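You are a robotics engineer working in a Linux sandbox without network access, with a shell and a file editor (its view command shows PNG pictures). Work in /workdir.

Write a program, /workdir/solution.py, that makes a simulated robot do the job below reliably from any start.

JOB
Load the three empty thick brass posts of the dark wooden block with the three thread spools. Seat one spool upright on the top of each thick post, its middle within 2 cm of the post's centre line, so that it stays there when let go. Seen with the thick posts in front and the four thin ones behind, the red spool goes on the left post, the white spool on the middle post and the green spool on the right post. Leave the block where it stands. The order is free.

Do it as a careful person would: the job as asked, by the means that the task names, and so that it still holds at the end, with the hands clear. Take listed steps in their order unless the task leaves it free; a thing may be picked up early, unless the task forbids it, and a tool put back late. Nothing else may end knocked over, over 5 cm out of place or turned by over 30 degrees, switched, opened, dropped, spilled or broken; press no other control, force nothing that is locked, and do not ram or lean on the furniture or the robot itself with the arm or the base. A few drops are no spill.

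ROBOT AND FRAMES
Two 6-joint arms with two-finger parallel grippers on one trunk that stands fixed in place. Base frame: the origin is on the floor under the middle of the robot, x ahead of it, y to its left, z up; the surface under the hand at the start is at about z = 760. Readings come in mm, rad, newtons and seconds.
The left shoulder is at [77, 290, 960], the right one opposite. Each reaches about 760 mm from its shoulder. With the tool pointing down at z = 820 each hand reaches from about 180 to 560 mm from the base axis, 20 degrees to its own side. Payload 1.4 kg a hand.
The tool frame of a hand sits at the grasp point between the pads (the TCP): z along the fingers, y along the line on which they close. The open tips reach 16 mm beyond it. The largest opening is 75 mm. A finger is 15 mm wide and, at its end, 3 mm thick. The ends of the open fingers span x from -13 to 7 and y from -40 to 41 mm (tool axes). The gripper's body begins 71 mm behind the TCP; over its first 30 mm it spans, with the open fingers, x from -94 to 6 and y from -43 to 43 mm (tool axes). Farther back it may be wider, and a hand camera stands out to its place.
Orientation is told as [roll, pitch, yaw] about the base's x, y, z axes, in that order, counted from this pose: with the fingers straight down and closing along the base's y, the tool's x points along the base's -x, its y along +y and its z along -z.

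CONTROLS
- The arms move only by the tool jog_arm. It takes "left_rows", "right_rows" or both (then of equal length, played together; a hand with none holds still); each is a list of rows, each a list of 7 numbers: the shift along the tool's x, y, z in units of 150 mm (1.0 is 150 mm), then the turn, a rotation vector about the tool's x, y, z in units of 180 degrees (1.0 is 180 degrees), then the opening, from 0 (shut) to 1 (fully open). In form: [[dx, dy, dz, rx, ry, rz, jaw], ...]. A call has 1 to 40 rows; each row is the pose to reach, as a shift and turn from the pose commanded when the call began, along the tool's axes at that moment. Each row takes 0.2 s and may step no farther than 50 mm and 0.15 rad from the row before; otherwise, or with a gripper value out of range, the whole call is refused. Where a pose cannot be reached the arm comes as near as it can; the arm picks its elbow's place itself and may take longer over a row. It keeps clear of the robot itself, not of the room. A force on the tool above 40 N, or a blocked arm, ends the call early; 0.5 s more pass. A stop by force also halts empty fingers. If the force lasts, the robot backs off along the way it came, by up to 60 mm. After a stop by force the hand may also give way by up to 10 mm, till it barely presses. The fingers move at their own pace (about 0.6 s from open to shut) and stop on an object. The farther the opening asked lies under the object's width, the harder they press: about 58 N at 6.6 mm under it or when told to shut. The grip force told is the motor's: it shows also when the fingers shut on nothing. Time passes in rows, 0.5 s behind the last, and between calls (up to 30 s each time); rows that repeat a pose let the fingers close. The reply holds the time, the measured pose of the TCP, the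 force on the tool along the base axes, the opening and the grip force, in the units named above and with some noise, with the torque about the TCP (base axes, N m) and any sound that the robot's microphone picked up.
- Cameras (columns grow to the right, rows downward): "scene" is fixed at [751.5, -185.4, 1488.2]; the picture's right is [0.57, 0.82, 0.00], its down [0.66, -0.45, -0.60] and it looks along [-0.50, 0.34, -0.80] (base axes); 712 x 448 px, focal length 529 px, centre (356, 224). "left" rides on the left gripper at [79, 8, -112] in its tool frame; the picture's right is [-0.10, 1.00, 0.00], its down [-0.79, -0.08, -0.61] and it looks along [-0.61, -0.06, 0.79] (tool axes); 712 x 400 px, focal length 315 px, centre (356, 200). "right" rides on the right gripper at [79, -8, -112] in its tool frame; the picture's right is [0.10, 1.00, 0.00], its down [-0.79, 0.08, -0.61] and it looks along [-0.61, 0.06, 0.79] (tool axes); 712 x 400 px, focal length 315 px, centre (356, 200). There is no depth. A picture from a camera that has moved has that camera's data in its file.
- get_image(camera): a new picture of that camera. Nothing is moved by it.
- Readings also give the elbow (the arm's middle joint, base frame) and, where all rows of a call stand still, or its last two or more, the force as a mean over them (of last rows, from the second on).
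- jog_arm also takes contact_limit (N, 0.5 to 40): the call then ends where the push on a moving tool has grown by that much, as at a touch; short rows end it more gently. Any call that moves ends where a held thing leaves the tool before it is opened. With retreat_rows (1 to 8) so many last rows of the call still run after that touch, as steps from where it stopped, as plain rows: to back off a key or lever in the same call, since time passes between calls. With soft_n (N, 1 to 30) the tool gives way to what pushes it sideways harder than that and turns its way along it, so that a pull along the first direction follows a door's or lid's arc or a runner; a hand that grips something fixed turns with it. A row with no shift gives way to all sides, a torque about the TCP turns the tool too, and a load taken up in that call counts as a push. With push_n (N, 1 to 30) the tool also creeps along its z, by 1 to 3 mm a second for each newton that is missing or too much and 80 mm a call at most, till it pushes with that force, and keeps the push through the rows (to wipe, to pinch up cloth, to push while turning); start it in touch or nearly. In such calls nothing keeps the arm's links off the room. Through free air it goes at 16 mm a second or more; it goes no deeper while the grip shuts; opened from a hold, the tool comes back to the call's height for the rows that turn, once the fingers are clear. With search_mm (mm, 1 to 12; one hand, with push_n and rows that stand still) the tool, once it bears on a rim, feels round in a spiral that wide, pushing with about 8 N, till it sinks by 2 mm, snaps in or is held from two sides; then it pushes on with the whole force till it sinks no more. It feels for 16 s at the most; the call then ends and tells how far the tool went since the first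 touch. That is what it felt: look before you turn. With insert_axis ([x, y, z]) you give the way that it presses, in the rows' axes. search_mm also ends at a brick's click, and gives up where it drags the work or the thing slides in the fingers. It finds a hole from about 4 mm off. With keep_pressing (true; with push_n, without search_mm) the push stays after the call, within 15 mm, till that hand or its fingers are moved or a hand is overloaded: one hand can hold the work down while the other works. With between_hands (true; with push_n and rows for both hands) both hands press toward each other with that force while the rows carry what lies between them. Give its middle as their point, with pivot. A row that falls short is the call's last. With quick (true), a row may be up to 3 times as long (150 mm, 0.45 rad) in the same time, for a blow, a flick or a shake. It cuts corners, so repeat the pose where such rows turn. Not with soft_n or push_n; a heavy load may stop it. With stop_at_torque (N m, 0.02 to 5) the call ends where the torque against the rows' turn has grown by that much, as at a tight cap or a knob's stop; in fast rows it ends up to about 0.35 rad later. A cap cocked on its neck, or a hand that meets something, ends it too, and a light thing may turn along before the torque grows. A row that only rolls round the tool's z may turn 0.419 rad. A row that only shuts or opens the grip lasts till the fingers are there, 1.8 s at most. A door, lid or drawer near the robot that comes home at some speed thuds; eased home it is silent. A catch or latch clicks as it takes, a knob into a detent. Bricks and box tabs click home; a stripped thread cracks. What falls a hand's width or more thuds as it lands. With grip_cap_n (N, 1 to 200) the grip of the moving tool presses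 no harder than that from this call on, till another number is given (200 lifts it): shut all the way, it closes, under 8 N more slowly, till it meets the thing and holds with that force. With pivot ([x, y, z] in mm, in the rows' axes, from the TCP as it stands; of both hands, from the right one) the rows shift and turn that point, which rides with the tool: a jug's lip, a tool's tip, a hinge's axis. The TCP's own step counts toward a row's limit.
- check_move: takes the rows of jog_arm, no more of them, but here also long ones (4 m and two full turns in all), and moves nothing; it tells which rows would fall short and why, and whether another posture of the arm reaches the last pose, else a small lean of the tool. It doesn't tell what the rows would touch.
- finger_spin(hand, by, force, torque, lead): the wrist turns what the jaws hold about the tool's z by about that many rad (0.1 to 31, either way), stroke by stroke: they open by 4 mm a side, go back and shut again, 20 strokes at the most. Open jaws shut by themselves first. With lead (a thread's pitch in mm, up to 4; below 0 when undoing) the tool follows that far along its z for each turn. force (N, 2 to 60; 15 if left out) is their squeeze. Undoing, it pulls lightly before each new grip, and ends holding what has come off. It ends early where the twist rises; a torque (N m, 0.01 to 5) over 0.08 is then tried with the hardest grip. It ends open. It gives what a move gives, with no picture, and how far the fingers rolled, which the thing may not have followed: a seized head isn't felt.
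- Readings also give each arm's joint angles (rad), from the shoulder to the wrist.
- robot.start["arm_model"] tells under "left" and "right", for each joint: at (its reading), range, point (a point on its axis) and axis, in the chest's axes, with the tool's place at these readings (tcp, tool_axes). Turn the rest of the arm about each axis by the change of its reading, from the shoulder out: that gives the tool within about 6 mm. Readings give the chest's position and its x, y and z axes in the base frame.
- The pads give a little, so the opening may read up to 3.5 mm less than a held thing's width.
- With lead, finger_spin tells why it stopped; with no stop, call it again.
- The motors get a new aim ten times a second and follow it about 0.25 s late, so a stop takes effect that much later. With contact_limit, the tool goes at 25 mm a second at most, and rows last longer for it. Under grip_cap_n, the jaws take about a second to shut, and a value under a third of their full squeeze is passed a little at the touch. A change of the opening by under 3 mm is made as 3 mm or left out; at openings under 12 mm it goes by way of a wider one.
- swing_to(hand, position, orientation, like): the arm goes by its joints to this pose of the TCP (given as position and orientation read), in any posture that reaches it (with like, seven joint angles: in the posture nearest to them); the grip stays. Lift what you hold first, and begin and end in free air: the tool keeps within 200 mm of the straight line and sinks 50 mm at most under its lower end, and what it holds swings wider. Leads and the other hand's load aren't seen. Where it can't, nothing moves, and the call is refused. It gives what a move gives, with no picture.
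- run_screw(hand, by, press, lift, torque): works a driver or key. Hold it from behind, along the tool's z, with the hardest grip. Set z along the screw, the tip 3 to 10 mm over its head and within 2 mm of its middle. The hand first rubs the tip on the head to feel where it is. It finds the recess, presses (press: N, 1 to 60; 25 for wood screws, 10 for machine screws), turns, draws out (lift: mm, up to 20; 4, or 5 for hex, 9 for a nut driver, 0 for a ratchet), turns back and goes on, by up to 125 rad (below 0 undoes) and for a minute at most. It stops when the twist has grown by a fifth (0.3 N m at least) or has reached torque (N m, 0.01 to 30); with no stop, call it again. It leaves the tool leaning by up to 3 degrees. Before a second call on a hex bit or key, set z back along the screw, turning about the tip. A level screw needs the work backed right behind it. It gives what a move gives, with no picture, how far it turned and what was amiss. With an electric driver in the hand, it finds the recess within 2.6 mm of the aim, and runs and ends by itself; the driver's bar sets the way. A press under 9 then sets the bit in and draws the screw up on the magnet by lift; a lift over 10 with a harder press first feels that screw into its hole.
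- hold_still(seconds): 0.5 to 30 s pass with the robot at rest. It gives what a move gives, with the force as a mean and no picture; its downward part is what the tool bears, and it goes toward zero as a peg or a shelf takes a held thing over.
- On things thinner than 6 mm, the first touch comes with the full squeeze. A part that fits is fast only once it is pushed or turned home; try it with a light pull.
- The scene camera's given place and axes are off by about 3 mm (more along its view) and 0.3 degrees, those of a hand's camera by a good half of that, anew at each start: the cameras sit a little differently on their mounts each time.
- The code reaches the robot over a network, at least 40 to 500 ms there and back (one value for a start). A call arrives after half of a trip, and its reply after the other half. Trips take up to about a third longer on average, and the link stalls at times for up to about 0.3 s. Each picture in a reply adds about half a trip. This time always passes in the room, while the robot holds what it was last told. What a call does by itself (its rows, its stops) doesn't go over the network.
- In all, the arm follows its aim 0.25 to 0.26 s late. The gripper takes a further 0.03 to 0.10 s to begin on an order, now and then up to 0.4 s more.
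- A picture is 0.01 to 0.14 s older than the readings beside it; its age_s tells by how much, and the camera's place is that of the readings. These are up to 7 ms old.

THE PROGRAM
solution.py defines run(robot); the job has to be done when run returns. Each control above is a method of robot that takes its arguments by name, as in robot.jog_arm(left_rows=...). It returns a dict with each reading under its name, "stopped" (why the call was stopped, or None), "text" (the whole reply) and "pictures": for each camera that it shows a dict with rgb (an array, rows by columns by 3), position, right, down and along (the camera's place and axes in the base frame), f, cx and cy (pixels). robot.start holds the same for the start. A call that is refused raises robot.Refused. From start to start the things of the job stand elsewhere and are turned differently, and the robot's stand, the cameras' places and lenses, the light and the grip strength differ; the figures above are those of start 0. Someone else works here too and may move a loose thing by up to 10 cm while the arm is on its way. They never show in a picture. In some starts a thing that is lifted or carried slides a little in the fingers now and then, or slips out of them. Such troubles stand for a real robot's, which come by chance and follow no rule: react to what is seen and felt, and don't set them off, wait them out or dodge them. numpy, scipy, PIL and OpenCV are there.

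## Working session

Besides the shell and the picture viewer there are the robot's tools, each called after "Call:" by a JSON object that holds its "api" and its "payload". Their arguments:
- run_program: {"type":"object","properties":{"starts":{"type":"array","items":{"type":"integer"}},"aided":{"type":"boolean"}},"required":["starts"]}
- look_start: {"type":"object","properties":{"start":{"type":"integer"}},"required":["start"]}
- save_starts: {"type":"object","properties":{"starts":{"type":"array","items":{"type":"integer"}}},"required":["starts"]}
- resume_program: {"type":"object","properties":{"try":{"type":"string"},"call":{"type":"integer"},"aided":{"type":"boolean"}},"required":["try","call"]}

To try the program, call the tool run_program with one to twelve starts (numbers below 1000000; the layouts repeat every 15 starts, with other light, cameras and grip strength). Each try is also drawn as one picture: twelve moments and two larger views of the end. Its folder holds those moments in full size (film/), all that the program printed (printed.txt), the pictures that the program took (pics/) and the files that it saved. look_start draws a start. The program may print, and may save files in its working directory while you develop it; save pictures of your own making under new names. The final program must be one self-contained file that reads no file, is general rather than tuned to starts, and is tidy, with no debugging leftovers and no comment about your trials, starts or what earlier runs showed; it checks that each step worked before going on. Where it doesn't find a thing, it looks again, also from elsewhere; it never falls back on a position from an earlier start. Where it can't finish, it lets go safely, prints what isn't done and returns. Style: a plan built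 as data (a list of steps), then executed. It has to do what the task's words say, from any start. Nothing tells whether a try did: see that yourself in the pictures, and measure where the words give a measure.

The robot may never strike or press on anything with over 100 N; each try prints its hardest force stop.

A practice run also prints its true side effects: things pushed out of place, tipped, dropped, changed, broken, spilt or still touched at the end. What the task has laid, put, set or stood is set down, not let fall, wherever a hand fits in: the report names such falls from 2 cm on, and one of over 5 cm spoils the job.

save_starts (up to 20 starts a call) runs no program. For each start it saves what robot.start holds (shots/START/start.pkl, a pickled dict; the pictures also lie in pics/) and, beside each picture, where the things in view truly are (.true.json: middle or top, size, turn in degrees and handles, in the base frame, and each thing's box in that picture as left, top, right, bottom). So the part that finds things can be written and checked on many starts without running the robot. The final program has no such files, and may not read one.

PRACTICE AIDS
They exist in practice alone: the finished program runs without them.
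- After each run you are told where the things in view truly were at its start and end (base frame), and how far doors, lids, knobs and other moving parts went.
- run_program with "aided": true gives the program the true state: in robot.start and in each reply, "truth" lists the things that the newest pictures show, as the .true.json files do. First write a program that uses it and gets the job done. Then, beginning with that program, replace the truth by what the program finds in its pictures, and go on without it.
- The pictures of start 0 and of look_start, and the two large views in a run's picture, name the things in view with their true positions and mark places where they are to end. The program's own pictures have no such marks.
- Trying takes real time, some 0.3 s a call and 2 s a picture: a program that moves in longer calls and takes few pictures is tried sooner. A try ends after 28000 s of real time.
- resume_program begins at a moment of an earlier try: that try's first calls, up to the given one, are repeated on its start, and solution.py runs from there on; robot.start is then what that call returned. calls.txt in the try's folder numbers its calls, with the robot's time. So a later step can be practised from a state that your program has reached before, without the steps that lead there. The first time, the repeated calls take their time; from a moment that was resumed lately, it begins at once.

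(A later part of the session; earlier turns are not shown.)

Call:
{"api": "run_program", "payload": {"starts": [3001,4517,5283,6049,7340,8811,9562,10448,21969,33340], "aided": false}}

```text
start 3001: the program ran to its end; ended at 108 s after 92 calls; force stops 0; side effects: none; picture: runs/023_start3001/film.png
truly, at the start (base frame, mm): thread spool middle [387.0, 78.0, 781.0], turned -28.0 degrees; stick pin stand middle [502.0, -38.0, 780.0], turned -90.0 degrees; thread spool middle [402.0, 6.0, 781.0], turned -118.0 degrees; thread spool middle [400.0, -89.0, 781.0], turned 180.0 degrees; rubber stamp middle [499.0, 123.0, 774.0], turned -98.0 degrees; rubber stamp middle [495.0, 75.0, 774.0], turned -84.0 degrees; rubber stamp middle [495.0, 171.0, 774.0], turned -87.0 degrees; glass bead middle [513.0, -152.0, 768.0], turned -90.0 degrees; glass bead middle [514.0, -170.0, 770.0], turned 11.0 degrees; glass bead middle [512.0, -183.0, 768.0], turned -90.0 degrees; glass bead middle [523.0, -160.0, 770.0], turned 69.0 degrees; glass bead middle [531.0, -148.0, 768.0], turned -90.0 degrees; bead dish middle [525.0, -175.0, 770.0], turned -90.0 degrees; glass bead middle [534.0, -167.0, 768.0], turned -90.0 degrees; glass bead middle [527.0, -202.0, 770.0], turned -55.0 degrees; glass bead middle [531.0, -189.0, 768.0], turned -90.0 degrees
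truly, at the end (base frame, mm): thread spool middle [490.0, 5.0, 817.0], turned -33.0 degrees; stick pin stand middle [502.0, -38.0, 780.0], turned -90.0 degrees; thread spool middle [491.0, -39.0, 817.0], turned -120.0 degrees; thread spool middle [492.0, -79.0, 817.0], turned -180.0 degrees; sponge middle [400.0, 400.0, 776.0]; spray bottle trigger middle [432.0, 508.0, 985.0], turned to -0.0 degrees (shut 0.0, open 20.0); rubber stamp middle [495.0, 171.0, 774.0], turned -87.0 degrees; spray bottle middle [450.0, 540.0, 895.0], turned 60.0 degrees; glass bead middle [512.0, -183.0, 768.0], turned -90.0 degrees; tassel chain middle [511.0, -397.0, 764.0], turned to 0.0 degrees (shut 0.0, open 75.0); tassel chain middle [507.0, -406.0, 764.0], turned to 0.0 degrees (shut 0.0, open 75.0); glass bead middle [514.0, -170.0, 770.0], turned 11.0 degrees; glass bead middle [527.0, -202.0, 770.0], turned -55.0 degrees; tassel chain middle [509.0, -415.0, 764.0], turned to 0.0 degrees (shut 0.0, open 75.0); card blank middle [538.0, -295.0, 760.0], turned -88.0 degrees; tassel chain middle [505.0, -426.0, 764.0], turned to 0.0 degrees (shut 0.0, open 75.0)
truly, parts that move: tassel chain turns from 0 (shut) to 75 (open) degrees: 0 at the start, 0 to 0 on the way, 0 at the end; tassel chain turns from 0 (shut) to 75 (open) degrees: 0 at the start, 0 to 0 on the way, 0 at the end; tassel chain turns from 0 (shut) to 75 (open) degrees: 0 at the start, 0 to 0 on the way, 0 at the end; tassel chain turns from 0 (shut) to 75 (open) degrees: 0 at the start, 0 to 0 on the way, 0 at the end; spray bottle trigger turns from 0 (shut) to 20 (open) degrees: -0 at the start, -0 to -0 on the way, -0 at the end
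All three spools are seated.

start 4517: the program ran to its end; ended at 148 s after 100 calls; force stops 0; side effects: none; picture: runs/023_start4517/film.png
truly, at the start (base frame, mm): thread spool middle [400.0, 90.0, 781.0], turned 110.0 degrees; stick pin stand middle [502.0, 12.0, 780.0], turned -90.0 degrees; thread spool middle [404.0, 28.0, 781.0], turned 46.0 degrees; thread spool middle [381.0, -113.0, 781.0], turned -79.0 degrees; rubber stamp middle [499.0, 173.0, 774.0], turned -98.0 degrees; rubber stamp middle [495.0, 221.0, 774.0], turned -87.0 degrees; rubber stamp middle [495.0, 125.0, 774.0], turned -84.0 degrees; glass bead middle [512.0, -133.0, 768.0], turned -90.0 degrees; glass bead middle [514.0, -120.0, 770.0], turned 11.0 degrees; glass bead middle [513.0, -102.0, 768.0], turned -90.0 degrees; glass bead middle [523.0, -110.0, 770.0], turned 69.0 degrees; leaf charm middle [594.0, 82.0, 765.0], turned -151.0 degrees; glass bead middle [527.0, -152.0, 770.0], turned -55.0 degrees; bead dish middle [525.0, -125.0, 770.0], turned -90.0 degrees; glass bead middle [531.0, -139.0, 768.0], turned -90.0 degrees; flower charm middle [587.0, 52.0, 766.0], turned -61.0 degrees
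truly, at the end (base frame, mm): thread spool middle [490.0, 55.0, 817.0], turned 108.0 degrees; stick pin stand middle [502.0, 12.0, 780.0], turned -90.0 degrees; thread spool middle [491.0, 12.0, 817.0], turned 47.0 degrees; thread spool middle [493.0, -31.0, 817.0], turned -69.0 degrees; sponge middle [400.0, 450.0, 776.0]; spray bottle trigger middle [432.0, 558.0, 985.0], turned to -0.0 degrees (shut 0.0, open 20.0); rubber stamp middle [495.0, 221.0, 774.0], turned -87.0 degrees; tassel chain middle [507.0, -356.0, 764.0], turned to 0.0 degrees (shut 0.0, open 75.0); tassel chain middle [511.0, -347.0, 764.0], turned to 0.0 degrees (shut 0.0, open 75.0); rubber stamp middle [499.0, 173.0, 774.0], turned -98.0 degrees; tassel chain middle [505.0, -376.0, 764.0], turned to 0.0 degrees (shut 0.0, open 75.0); tassel chain middle [509.0, -365.0, 764.0], turned to 0.0 degrees (shut 0.0, open 75.0); tassel chain middle [507.0, -385.0, 764.0], turned to 0.0 degrees (shut 0.0, open 75.0); tassel chain middle [508.0, -395.0, 764.0], turned to 0.0 degrees (shut 0.0, open 75.0); tassel chain middle [505.0, -404.0, 764.0], turned to 0.0 degrees (shut 0.0, open 75.0); tassel chain middle [526.0, -357.0, 764.0], turned to 0.0 degrees (shut 0.0, open 75.0)
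truly, parts that move: spray bottle trigger turns from 0 (shut) to 20 (open) degrees: -0 at the start, -0 to -0 on the way, -0 at the end; tassel chain turns from 0 (shut) to 75 (open) degrees: 0 at the start, 0 to 0 on the way, 0 at the end; tassel chain turns from 0 (shut) to 75 (open) degrees: 0 at the start, 0 to 0 on the way, 0 at the end; tassel chain turns from 0 (shut) to 75 (open) degrees: 0 at the start, 0 to 0 on the way, 0 at the end; tassel chain turns from 0 (shut) to 75 (open) degrees: 0 at the start, 0 to 0 on the way, 0 at the end; tassel chain turns from 0 (shut) to 75 (open) degrees: 0 at the start, 0 to 0 on the way, 0 at the end; tassel chain turns from 0 (shut) to 75 (open) degrees: 0 at the start, 0 to 0 on the way, 0 at the end; tassel chain turns from 0 (shut) to 75 (open) degrees: 0 at the start, 0 to 0 on the way, 0 at the end
Setback: the white spool is no longer where it was.
All three spools are seated.

start 5283: the program ran to its end; ended at 119 s after 87 calls; force stops 0; side effects: none; picture: runs/023_start5283/film.png
truly, at the start (base frame, mm): thread spool middle [359.0, 121.0, 781.0], turned -54.0 degrees; stick pin stand middle [452.0, -38.0, 780.0], turned -90.0 degrees; thread spool middle [363.0, 63.0, 781.0], turned 35.0 degrees; thread spool middle [358.0, -69.0, 781.0], turned -37.0 degrees; rubber stamp middle [449.0, 123.0, 774.0], turned -98.0 degrees; rubber stamp middle [445.0, 75.0, 774.0], turned -84.0 degrees; rubber stamp middle [445.0, 171.0, 774.0], turned -87.0 degrees; glass bead middle [463.0, -152.0, 768.0], turned -90.0 degrees; glass bead middle [464.0, -170.0, 770.0], turned 11.0 degrees; glass bead middle [462.0, -183.0, 768.0], turned -90.0 degrees; glass bead middle [473.0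, -160.0, 770.0], turned 69.0 degrees; glass bead middle [481.0, -148.0, 768.0], turned -90.0 degrees; bead dish middle [475.0, -175.0, 770.0], turned -90.0 degrees; glass bead middle [484.0, -167.0, 768.0], turned -90.0 degrees; glass bead middle [477.0, -202.0, 770.0], turned -55.0 degrees; glass bead middle [481.0, -189.0, 768.0], turned -90.0 degrees
truly, at the end (base frame, mm): thread spool middle [441.0, 4.0, 817.0], turned -51.0 degrees; stick pin stand middle [452.0, -38.0, 780.0], turned -90.0 degrees; thread spool middle [441.0, -37.0, 817.0], turned 10.0 degrees; thread spool middle [442.0, -81.0, 817.0], turned -25.0 degrees; sponge middle [350.0, 400.0, 776.0]; spray bottle trigger middle [382.0, 508.0, 985.0], turned to -0.0 degrees (shut 0.0, open 20.0); rubber stamp middle [445.0, 171.0, 774.0], turned -87.0 degrees; glass bead middle [462.0, -183.0, 768.0], turned -90.0 degrees; tassel chain middle [461.0, -397.0, 764.0], turned to 0.0 degrees (shut 0.0, open 75.0); glass bead middle [477.0, -202.0, 770.0], turned -55.0 degrees; tassel chain middle [457.0, -406.0, 764.0], turned to 0.0 degrees (shut 0.0, open 75.0); spray bottle middle [400.0, 540.0, 895.0], turned 60.0 degrees; glass bead middle [464.0, -170.0, 770.0], turned 11.0 degrees; card blank middle [488.0, -295.0, 760.0], turned -88.0 degrees; tassel chain middle [459.0, -415.0, 764.0], turned to 0.0 degrees (shut 0.0, open 75.0); tassel chain middle [455.0, -426.0, 764.0], turned to 0.0 degrees (shut 0.0, open 75.0)
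truly, parts that move: tassel chain turns from 0 (shut) to 75 (open) degrees: 0 at the start, 0 to 0 on the way, 0 at the end; tassel chain turns from 0 (shut) to 75 (open) degrees: 0 at the start, 0 to 0 on the way, 0 at the end; tassel chain turns from 0 (shut) to 75 (open) degrees: 0 at the start, 0 to 0 on the way, 0 at the end; tassel chain turns from 0 (shut) to 75 (open) degrees: 0 at the start, 0 to 0 on the way, 0 at the end; spray bottle trigger turns from 0 (shut) to 20 (open) degrees: -0 at the start, -0 to -0 on the way, -0 at the end
All three spools are seated.

start 6049: the program ran to its end; ended at 1192 s after 493 calls; force stops 0; side effects: none; picture: runs/023_start6049/film.png
truly, at the start (base frame, mm): thread spool middle [363.0, 82.0, 781.0], turned -103.0 degrees; stick pin stand middle [452.0, -38.0, 780.0], turned -90.0 degrees; thread spool middle [350.0, 8.0, 781.0], turned 105.0 degrees; thread spool middle [353.0, -142.0, 781.0], turned -96.0 degrees; glass bead middle [462.0, -183.0, 768.0], turned -90.0 degrees; glass bead middle [464.0, -170.0, 770.0], turned 11.0 degrees; glass bead middle [463.0, -152.0, 768.0], turned -90.0 degrees; glass bead middle [477.0, -202.0, 770.0], turned -55.0 degrees; glass bead middle [473.0, -160.0, 770.0], turned 69.0 degrees; bead dish middle [475.0, -175.0, 770.0], turned -90.0 degrees; glass bead middle [481.0, -189.0, 768.0], turned -90.0 degrees; glass bead middle [484.0, -167.0, 768.0], turned -90.0 degrees; glass bead middle [481.0, -148.0, 768.0], turned -90.0 degrees; glass bead middle [494.0, -189.0, 770.0], turned 38.0 degrees; glass bead middle [497.0, -166.0, 770.0], turned -82.0 degrees; glass bead middle [492.0, -154.0, 768.0], turned -90.0 degrees
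truly, at the end (base frame, mm): thread spool middle [363.0, 82.0, 781.0], turned -103.0 degrees; stick pin stand middle [452.0, -38.0, 780.0], turned -90.0 degrees; thread spool middle [353.0, -111.0, 781.0], turned 139.0 degrees; thread spool middle [353.0, -143.0, 781.0], turned -96.0 degrees; sponge middle [350.0, 400.0, 776.0]; rubber stamp middle [445.0, 171.0, 774.0], turned -87.0 degrees; glass bead middle [462.0, -183.0, 768.0], turned -90.0 degrees; tassel chain middle [461.0, -397.0, 764.0], turned to 0.0 degrees (shut 0.0, open 75.0); tassel chain middle [457.0, -406.0, 764.0], turned to 0.0 degrees (shut 0.0, open 75.0); glass bead middle [477.0, -202.0, 770.0], turned -55.0 degrees; card blank middle [488.0, -295.0, 760.0], turned -88.0 degrees; glass bead middle [464.0, -170.0, 770.0], turned 11.0 degrees; tassel chain middle [459.0, -415.0, 764.0], turned to 0.0 degrees (shut 0.0, open 75.0); spray bottle middle [400.0, 540.0, 895.0], turned 60.0 degrees; tassel chain middle [455.0, -426.0, 764.0], turned to 0.0 degrees (shut 0.0, open 75.0); glass bead middle [481.0, -189.0, 768.0], turned -90.0 degrees
truly, parts that move: tassel chain turns from 0 (shut) to 75 (open) degrees: 0 at the start, 0 to 0 on the way, 0 at the end; tassel chain turns from 0 (shut) to 75 (open) degrees: 0 at the start, 0 to 0 on the way, 0 at the end; tassel chain turns from 0 (shut) to 75 (open) degrees: 0 at the start, 0 to 0 on the way, 0 at the end; tassel chain turns from 0 (shut) to 75 (open) degrees: 0 at the start, 0 to 0 on the way, 0 at the end; tassel chain turns from 0 (shut) to 75 (open) degrees: 0 at the start, 0 to 0 on the way, 0 at the end; tassel chain turns from 0 (shut) to 75 (open) degrees: 0 at the start, 0 to 0 on the way, 0 at the end; press crank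 turns from 0 (shut) to 360 (open) degrees: 0 at the start, 0 to 0 on the way, 0 at the end; press bed slides from 0 (shut) to 165 (open) mm: 0 at the start, 0 to 0 on the way, 0 at the end
Setback: the block is no longer where it was.
Setback: the white spool is no longer where it was.
Setback: the white spool is no longer where it was.
Setback: the white spool is no longer where it was.
Setback: the white spool is no longer where it was.
Setback: the white spool is no longer where it was.
Setback: the white spool is no longer where it was.
Setback: the white spool is no longer where it was.
Setback: the white spool is no longer where it was.
Setback: the white spool is no longer where it was.
Setback: the white spool is no longer where it was.
Setback: the white spool is no longer where it was.
Setback: the white spool is no longer where it was.
Setback: the white spool is no longer where it was.
Setback: the white spool is no longer where it was.
Not seated: red, white, green.

start 7340: the program ran to its end; ended at 117 s after 96 calls; force stops 0; side effects: none; picture: runs/023_start7340/film.png
truly, at the start (base frame, mm): thread spool middle [408.0, 62.0, 781.0], turned -145.0 degrees; stick pin stand middle [502.0, -88.0, 780.0], turned -90.0 degrees; thread spool middle [386.0, -68.0, 781.0], turned 134.0 degrees; thread spool middle [392.0, -175.0, 781.0], turned -71.0 degrees; spray bottle trigger middle [432.0, 458.0, 985.0], turned to -0.0 degrees (shut 0.0, open 20.0); spray bottle middle [450.0, 490.0, 895.0], turned 60.0 degrees; sponge middle [400.0, 350.0, 776.0]; glass bead middle [512.0, -233.0, 768.0], turned -90.0 degrees; glass bead middle [514.0, -220.0, 770.0], turned 11.0 degrees; glass bead middle [513.0, -202.0, 768.0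], turned -90.0 degrees; glass bead middle [523.0, -210.0, 770.0], turned 69.0 degrees; glass bead middle [527.0, -252.0, 770.0], turned -55.0 degrees; bead dish middle [525.0, -225.0, 770.0], turned -90.0 degrees; glass bead middle [531.0, -239.0, 768.0], turned -90.0 degrees; glass bead middle [531.0, -198.0, 768.0], turned -90.0 degrees; glass bead middle [534.0, -217.0, 768.0], turned -90.0 degrees
truly, at the end (base frame, mm): thread spool middle [491.0, -46.0, 817.0], turned -155.0 degrees; stick pin stand middle [502.0, -88.0, 780.0], turned -90.0 degrees; thread spool middle [491.0, -89.0, 817.0], turned 136.0 degrees; thread spool middle [490.0, -129.0, 817.0], turned -69.0 degrees; spray bottle trigger middle [432.0, 458.0, 985.0], turned to -0.0 degrees (shut 0.0, open 20.0); sponge middle [400.0, 350.0, 776.0]; spray bottle middle [450.0, 490.0, 895.0], turned 60.0 degrees; glass bead middle [512.0, -233.0, 768.0], turned -90.0 degrees; glass bead middle [514.0, -220.0, 770.0], turned 11.0 degrees; glass bead middle [513.0, -202.0, 768.0], turned -90.0 degrees; glass bead middle [527.0, -252.0, 770.0], turned -55.0 degrees; glass bead middle [523.0, -210.0, 770.0], turned 69.0 degrees; bead dish middle [525.0, -225.0, 770.0], turned -90.0 degrees; glass bead middle [531.0, -239.0, 768.0], turned -90.0 degrees; glass bead middle [534.0, -217.0, 768.0], turned -90.0 degrees; rubber stamp middle [495.0, 121.0, 774.0], turned -87.0 degrees
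truly, parts that move: spray bottle trigger turns from 0 (shut) to 20 (open) degrees: -0 at the start, -0 to -0 on the way, -0 at the end
All three spools are seated.

start 8811: the program ran to its end; ended at 143 s after 100 calls; force stops 0; side effects: none; picture: runs/023_start8811/film.png
truly, at the start (base frame, mm): thread spool middle [299.0, 36.0, 781.0], turned 31.0 degrees; stick pin stand middle [452.0, -88.0, 780.0], turned -90.0 degrees; thread spool middle [328.0, -51.0, 781.0], turned 149.0 degrees; thread spool middle [328.0, -97.0, 781.0], turned 175.0 degrees; glass bead middle [464.0, -220.0, 770.0], turned 11.0 degrees; glass bead middle [463.0, -202.0, 768.0], turned -90.0 degrees; glass bead middle [462.0, -233.0, 768.0], turned -90.0 degrees; rubber stamp middle [445.0, 121.0, 774.0], turned -87.0 degrees; glass bead middle [473.0, -210.0, 770.0], turned 69.0 degrees; rubber stamp middle [449.0, 73.0, 774.0], turned -98.0 degrees; bead dish middle [475.0, -225.0, 770.0], turned -90.0 degrees; glass bead middle [481.0, -198.0, 768.0], turned -90.0 degrees; glass bead middle [477.0, -252.0, 770.0], turned -55.0 degrees; glass bead middle [484.0, -217.0, 768.0], turned -90.0 degrees; glass bead middle [481.0, -239.0, 768.0], turned -90.0 degrees; rubber stamp middle [445.0, 25.0, 774.0], turned -84.0 degrees
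truly, at the end (base frame, mm): thread spool middle [441.0, -45.0, 817.0], turned 33.0 degrees; stick pin stand middle [452.0, -88.0, 780.0], turned -90.0 degrees; thread spool middle [441.0, -87.0, 817.0], turned -166.0 degrees; thread spool middle [443.0, -129.0, 817.0], turned 169.0 degrees; spray bottle trigger middle [382.0, 458.0, 985.0], turned to -0.0 degrees (shut 0.0, open 20.0); sponge middle [350.0, 350.0, 776.0]; spray bottle middle [400.0, 490.0, 895.0], turned 60.0 degrees; glass bead middle [462.0, -233.0, 768.0], turned -90.0 degrees; glass bead middle [464.0, -220.0, 770.0], turned 11.0 degrees; glass bead middle [477.0, -252.0, 770.0], turned -55.0 degrees; glass bead middle [463.0, -202.0, 768.0], turned -90.0 degrees; glass bead middle [473.0, -210.0, 770.0], turned 69.0 degrees; glass bead middle [481.0, -239.0, 768.0], turned -90.0 degrees; bead dish middle [475.0, -225.0, 770.0], turned -90.0 degrees; glass bead middle [484.0, -217.0, 768.0], turned -90.0 degrees; glass bead middle [494.0, -239.0, 770.0], turned 38.0 degrees
truly, parts that move: spray bottle trigger turns from 0 (shut) to 20 (open) degrees: -0 at the start, -0 to -0 on the way, -0 at the end
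Setback: the red spool is no longer where it was.
All three spools are seated.

start 9562: the program ran to its end; ended at 128 s after 92 calls; force stops 0; side effects: none; picture: runs/023_start9562/film.png
truly, at the start (base frame, mm): thread spool middle [331.0, 91.0, 781.0], turned -115.0 degrees; stick pin stand middle [452.0, 12.0, 780.0], turned -90.0 degrees; thread spool middle [346.0, 23.0, 781.0], turned -78.0 degrees; thread spool middle [355.0, -54.0, 781.0], turned -150.0 degrees; rubber stamp middle [445.0, 125.0, 774.0], turned -84.0 degrees; rubber stamp middle [449.0, 173.0, 774.0], turned -98.0 degrees; rubber stamp middle [445.0, 221.0, 774.0], turned -87.0 degrees; glass bead middle [462.0, -133.0, 768.0], turned -90.0 degrees; glass bead middle [464.0, -120.0, 770.0], turned 11.0 degrees; glass bead middle [463.0, -102.0, 768.0], turned -90.0 degrees; glass bead middle [473.0, -110.0, 770.0], turned 69.0 degrees; glass bead middle [477.0, -152.0, 770.0], turned -55.0 degrees; bead dish middle [475.0, -125.0, 770.0], turned -90.0 degrees; glass bead middle [481.0, -139.0, 768.0], turned -90.0 degrees; glass bead middle [481.0, -98.0, 768.0], turned -90.0 degrees; glass bead middle [484.0, -117.0, 768.0], turned -90.0 degrees
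truly, at the end (base frame, mm): thread spool middle [443.0, 54.0, 817.0], turned -110.0 degrees; stick pin stand middle [452.0, 12.0, 780.0], turned -90.0 degrees; thread spool middle [442.0, 12.0, 817.0], turned -97.0 degrees; thread spool middle [441.0, -31.0, 817.0], turned -147.0 degrees; sponge middle [350.0, 450.0, 776.0]; rubber stamp middle [445.0, 221.0, 774.0], turned -87.0 degrees; spray bottle trigger middle [382.0, 558.0, 985.0], turned to -0.0 degrees (shut 0.0, open 20.0); tassel chain middle [457.0, -356.0, 764.0], turned to 0.0 degrees (shut 0.0, open 75.0); tassel chain middle [461.0, -347.0, 764.0], turned to 0.0 degrees (shut 0.0, open 75.0); rubber stamp middle [449.0, 173.0, 774.0], turned -98.0 degrees; tassel chain middle [459.0, -365.0, 764.0], turned to 0.0 degrees (shut 0.0, open 75.0); tassel chain middle [455.0, -376.0, 764.0], turned to 0.0 degrees (shut 0.0, open 75.0); tassel chain middle [457.0, -385.0, 764.0], turned to 0.0 degrees (shut 0.0, open 75.0); tassel chain middle [458.0, -395.0, 764.0], turned to 0.0 degrees (shut 0.0, open 75.0); tassel chain middle [476.0, -357.0, 764.0], turned to 0.0 degrees (shut 0.0, open 75.0); tassel chain middle [455.0, -404.0, 764.0], turned to 0.0 degrees (shut 0.0, open 75.0)
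truly, parts that move: spray bottle trigger turns from 0 (shut) to 20 (open) degrees: -0 at the start, -0 to -0 on the way, -0 at the end; tassel chain turns from 0 (shut) to 75 (open) degrees: 0 at the start, 0 to 0 on the way, 0 at the end; tassel chain turns from 0 (shut) to 75 (open) degrees: 0 at the start, 0 to 0 on the way, 0 at the end; tassel chain turns from 0 (shut) to 75 (open) degrees: 0 at the start, 0 to 0 on the way, 0 at the end; tassel chain turns from 0 (shut) to 75 (open) degrees: 0 at the start, 0 to 0 on the way, 0 at the end; tassel chain turns from 0 (shut) to 75 (open) degrees: 0 at the start, 0 to 0 on the way, 0 at the end; tassel chain turns from 0 (shut) to 75 (open) degrees: 0 at the start, 0 to 0 on the way, 0 at the end; tassel chain turns from 0 (shut) to 75 (open) degrees: 0 at the start, 0 to 0 on the way, 0 at the end
All three spools are seated.

start 10448: the program ran to its end; ended at 109 s after 84 calls; force stops 0; side effects: none; picture: runs/023_start10448/film.png
truly, at the start (base frame, mm): thread spool middle [387.0, 52.0, 781.0], turned 111.0 degrees; stick pin stand middle [502.0, -38.0, 780.0], turned -90.0 degrees; thread spool middle [387.0, -68.0, 781.0], turned 10.0 degrees; thread spool middle [362.0, -161.0, 781.0], turned 179.0 degrees; rubber stamp middle [495.0, 75.0, 774.0], turned -84.0 degrees; rubber stamp middle [499.0, 123.0, 774.0], turned -98.0 degrees; rubber stamp middle [495.0, 171.0, 774.0], turned -87.0 degrees; glass bead middle [513.0, -152.0, 768.0], turned -90.0 degrees; glass bead middle [514.0, -170.0, 770.0], turned 11.0 degrees; glass bead middle [512.0, -183.0, 768.0], turned -90.0 degrees; glass bead middle [523.0, -160.0, 770.0], turned 69.0 degrees; bead dish middle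 [525.0, -175.0, 770.0], turned -90.0 degrees; glass bead middle [531.0, -148.0, 768.0], turned -90.0 degrees; glass bead middle [527.0, -202.0, 770.0], turned -55.0 degrees; glass bead middle [531.0, -189.0, 768.0], turned -90.0 degrees; glass bead middle [534.0, -167.0, 768.0], turned -90.0 degrees
truly, at the end (base frame, mm): thread spool middle [492.0, 3.0, 817.0], turned 98.0 degrees; stick pin stand middle [502.0, -38.0, 780.0], turned -90.0 degrees; thread spool middle [491.0, -38.0, 817.0], turned 10.0 degrees; thread spool middle [492.0, -80.0, 817.0], turned 174.0 degrees; sponge middle [400.0, 400.0, 776.0]; spray bottle trigger middle [432.0, 508.0, 985.0], turned to -0.0 degrees (shut 0.0, open 20.0); rubber stamp middle [495.0, 171.0, 774.0], turned -87.0 degrees; spray bottle middle [450.0, 540.0, 895.0], turned 60.0 degrees; glass bead middle [512.0, -183.0, 768.0], turned -90.0 degrees; tassel chain middle [511.0, -397.0, 764.0], turned to 0.0 degrees (shut 0.0, open 75.0); tassel chain middle [507.0, -406.0, 764.0], turned to 0.0 degrees (shut 0.0, open 75.0); glass bead middle [514.0, -170.0, 770.0], turned 11.0 degrees; glass bead middle [527.0, -202.0, 770.0], turned -55.0 degrees; tassel chain middle [509.0, -415.0, 764.0], turned to 0.0 degrees (shut 0.0, open 75.0); tassel chain middle [505.0, -426.0, 764.0], turned to 0.0 degrees (shut 0.0, open 75.0); card blank middle [538.0, -295.0, 760.0], turned -88.0 degrees
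truly, parts that move: spray bottle trigger turns from 0 (shut) to 20 (open) degrees: -0 at the start, -0 to -0 on the way, -0 at the end; tassel chain turns from 0 (shut) to 75 (open) degrees: 0 at the start, 0 to 0 on the way, 0 at the end; tassel chain turns from 0 (shut) to 75 (open) degrees: 0 at the start, 0 to 0 on the way, 0 at the end; tassel chain turns from 0 (shut) to 75 (open) degrees: 0 at the start, 0 to 0 on the way, 0 at the end; tassel chain turns from 0 (shut) to 75 (open) degrees: 0 at the start, 0 to 0 on the way, 0 at the end
All three spools are seated.

start 21969: the program ran to its end; ended at 118 s after 92 calls; force stops 0; side effects: none; picture: runs/023_start21969/film.png
truly, at the start (base frame, mm): thread spool middle [397.0, -10.0, 781.0], turned 146.0 degrees; stick pin stand middle [502.0, -88.0, 780.0], turned -90.0 degrees; thread spool middle [380.0, -128.0, 781.0], turned -74.0 degrees; thread spool middle [369.0, -188.0, 781.0], turned -154.0 degrees; rubber stamp middle [495.0, 121.0, 774.0], turned -87.0 degrees; rubber stamp middle [499.0, 73.0, 774.0], turned -98.0 degrees; rubber stamp middle [495.0, 25.0, 774.0], turned -84.0 degrees; glass bead middle [512.0, -233.0, 768.0], turned -90.0 degrees; glass bead middle [514.0, -220.0, 770.0], turned 11.0 degrees; glass bead middle [513.0, -202.0, 768.0], turned -90.0 degrees; glass bead middle [523.0, -210.0, 770.0], turned 69.0 degrees; glass bead middle [527.0, -252.0, 770.0], turned -55.0 degrees; bead dish middle [525.0, -225.0, 770.0], turned -90.0 degrees; glass bead middle [531.0, -239.0, 768.0], turned -90.0 degrees; glass bead middle [531.0, -198.0, 768.0], turned -90.0 degrees; glass bead middle [534.0, -217.0, 768.0], turned -90.0 degrees
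truly, at the end (base frame, mm): thread spool middle [491.0, -46.0, 817.0], turned 150.0 degrees; stick pin stand middle [502.0, -88.0, 780.0], turned -90.0 degrees; thread spool middle [491.0, -87.0, 817.0], turned -51.0 degrees; thread spool middle [490.0, -130.0, 817.0], turned -143.0 degrees; spray bottle trigger middle [432.0, 458.0, 985.0], turned to -0.0 degrees (shut 0.0, open 20.0); sponge middle [400.0, 350.0, 776.0]; spray bottle middle [450.0, 490.0, 895.0], turned 60.0 degrees; glass bead middle [512.0, -233.0, 768.0], turned -90.0 degrees; glass bead middle [514.0, -220.0, 770.0], turned 11.0 degrees; glass bead middle [513.0, -202.0, 768.0], turned -90.0 degrees; glass bead middle [527.0, -252.0, 770.0], turned -55.0 degrees; glass bead middle [523.0, -210.0, 770.0], turned 69.0 degrees; bead dish middle [525.0, -225.0, 770.0], turned -90.0 degrees; glass bead middle [531.0, -239.0, 768.0], turned -90.0 degrees; glass bead middle [534.0, -217.0, 768.0], turned -90.0 degrees; rubber stamp middle [495.0, 121.0, 774.0], turned -87.0 degrees
truly, parts that move: spray bottle trigger turns from 0 (shut) to 20 (open) degrees: -0 at the start, -0 to -0 on the way, -0 at the end
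All three spools are seated.

start 33340: the program ran to its end; ended at 139 s after 91 calls; force stops 0; side effects: none; picture: runs/023_start33340/film.png
truly, at the start (base frame, mm): thread spool middle [377.0, -13.0, 781.0], turned 57.0 degrees; stick pin stand middle [502.0, -88.0, 780.0], turned -90.0 degrees; thread spool middle [406.0, -85.0, 781.0], turned 66.0 degrees; thread spool middle [415.0, -195.0, 781.0], turned -164.0 degrees; rubber stamp middle [495.0, 121.0, 774.0], turned -87.0 degrees; rubber stamp middle [499.0, 73.0, 774.0], turned -98.0 degrees; rubber stamp middle [495.0, 25.0, 774.0], turned -84.0 degrees; glass bead middle [512.0, -233.0, 768.0], turned -90.0 degrees; glass bead middle [514.0, -220.0, 770.0], turned 11.0 degrees; glass bead middle [513.0, -202.0, 768.0], turned -90.0 degrees; glass bead middle [523.0, -210.0, 770.0], turned 69.0 degrees; glass bead middle [527.0, -252.0, 770.0], turned -55.0 degrees; bead dish middle [525.0, -225.0, 770.0], turned -90.0 degrees; glass bead middle [531.0, -239.0, 768.0], turned -90.0 degrees; glass bead middle [531.0, -198.0, 768.0], turned -90.0 degrees; glass bead middle [534.0, -217.0, 768.0], turned -90.0 degrees
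truly, at the end (base frame, mm): thread spool middle [492.0, -46.0, 817.0], turned 58.0 degrees; stick pin stand middle [502.0, -88.0, 780.0], turned -90.0 degrees; thread spool middle [492.0, -87.0, 817.0], turned 73.0 degrees; thread spool middle [491.0, -130.0, 817.0], turned -143.0 degrees; spray bottle trigger middle [432.0, 458.0, 985.0], turned to -0.0 degrees (shut 0.0, open 20.0); sponge middle [400.0, 350.0, 776.0]; spray bottle middle [450.0, 490.0, 895.0], turned 60.0 degrees; glass bead middle [512.0, -233.0, 768.0], turned -90.0 degrees; glass bead middle [514.0, -220.0, 770.0], turned 11.0 degrees; glass bead middle [513.0, -202.0, 768.0], turned -90.0 degrees; glass bead middle [527.0, -252.0, 770.0], turned -55.0 degrees; glass bead middle [523.0, -210.0, 770.0], turned 69.0 degrees; bead dish middle [525.0, -225.0, 770.0], turned -90.0 degrees; glass bead middle [531.0, -239.0, 768.0], turned -90.0 degrees; glass bead middle [534.0, -217.0, 768.0], turned -90.0 degrees; rubber stamp middle [495.0, 121.0, 774.0], turned -87.0 degrees
truly, parts that move: spray bottle trigger turns from 0 (shut) to 20 (open) degrees: -0 at the start, -0 to -0 on the way, -0 at the end
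Setback: the white spool is no longer where it was.
All three spools are seated.
```

```bash
cd /workdir; ls runs | tail -15; cat runs/023_start6049/printed.txt; ls runs/023_start6049; ls runs/023_start6049/pics | head -80
```

```text
021_start213
021_start214
022_start15
022_start214
022_start22
023_start10448
023_start21969
023_start3001
023_start33340
023_start4517
023_start5283
023_start6049
023_start7340
023_start8811
023_start9562
Setback: the block is no longer where it was.
Setback: the white spool is no longer where it was.
Setback: the white spool is no longer where it was.
Setback: the white spool is no longer where it was.
Setback: the white spool is no longer where it was.
Setback: the white spool is no longer where it was.
Setback: the white spool is no longer where it was.
Setback: the white spool is no longer where it was.
Setback: the white spool is no longer where it was.
Setback: the white spool is no longer where it was.
Setback: the white spool is no longer where it was.
Setback: the white spool is no longer where it was.
Setback: the white spool is no longer where it was.
Setback: the white spool is no longer where it was.
Setback: the white spool is no longer where it was.
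Not seated: red, white, green.
calls.txt
film
film.png
pics
printed.txt
solution.py
000_left.json
000_left.png
000_right.json
000_right.png
000_scene.json
000_scene.png
003_scene.json
003_scene.png
006_scene.json
006_scene.png
007_right.json
007_right.png
010_right.json
010_right.png
013_right.json
013_right.png
015_right.json
015_right.png
018_right.json
018_right.png
021_right.json
021_right.png
022_scene.json
022_scene.png
024_right.json
024_right.png
038_scene.json
038_scene.png
041_scene.json
041_scene.png
045_left.json
045_left.png
049_right.json
049_right.png
053_left.json
053_left.png
057_right.json
057_right.png
061_left.json
061_left.png
065_right.json
065_right.png
069_left.json
069_left.png
072_right.json
072_right.png
076_right.json
076_right.png
079_scene.json
079_scene.png
082_scene.json
082_scene.png
086_left.json
086_left.png
089_right.json
089_right.png
093_left.json
093_left.png
097_right.json
097_right.png
100_left.json
100_left.png
104_right.json
104_right.png
108_left.json
108_left.png
111_right.json
111_right.png
115_right.json
115_right.png
117_scene.json
117_scene.png
119_scene.json
119_scene.png
122_left.json
122_left.png
126_right.json
126_right.png
129_left.json
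129_left.png
```

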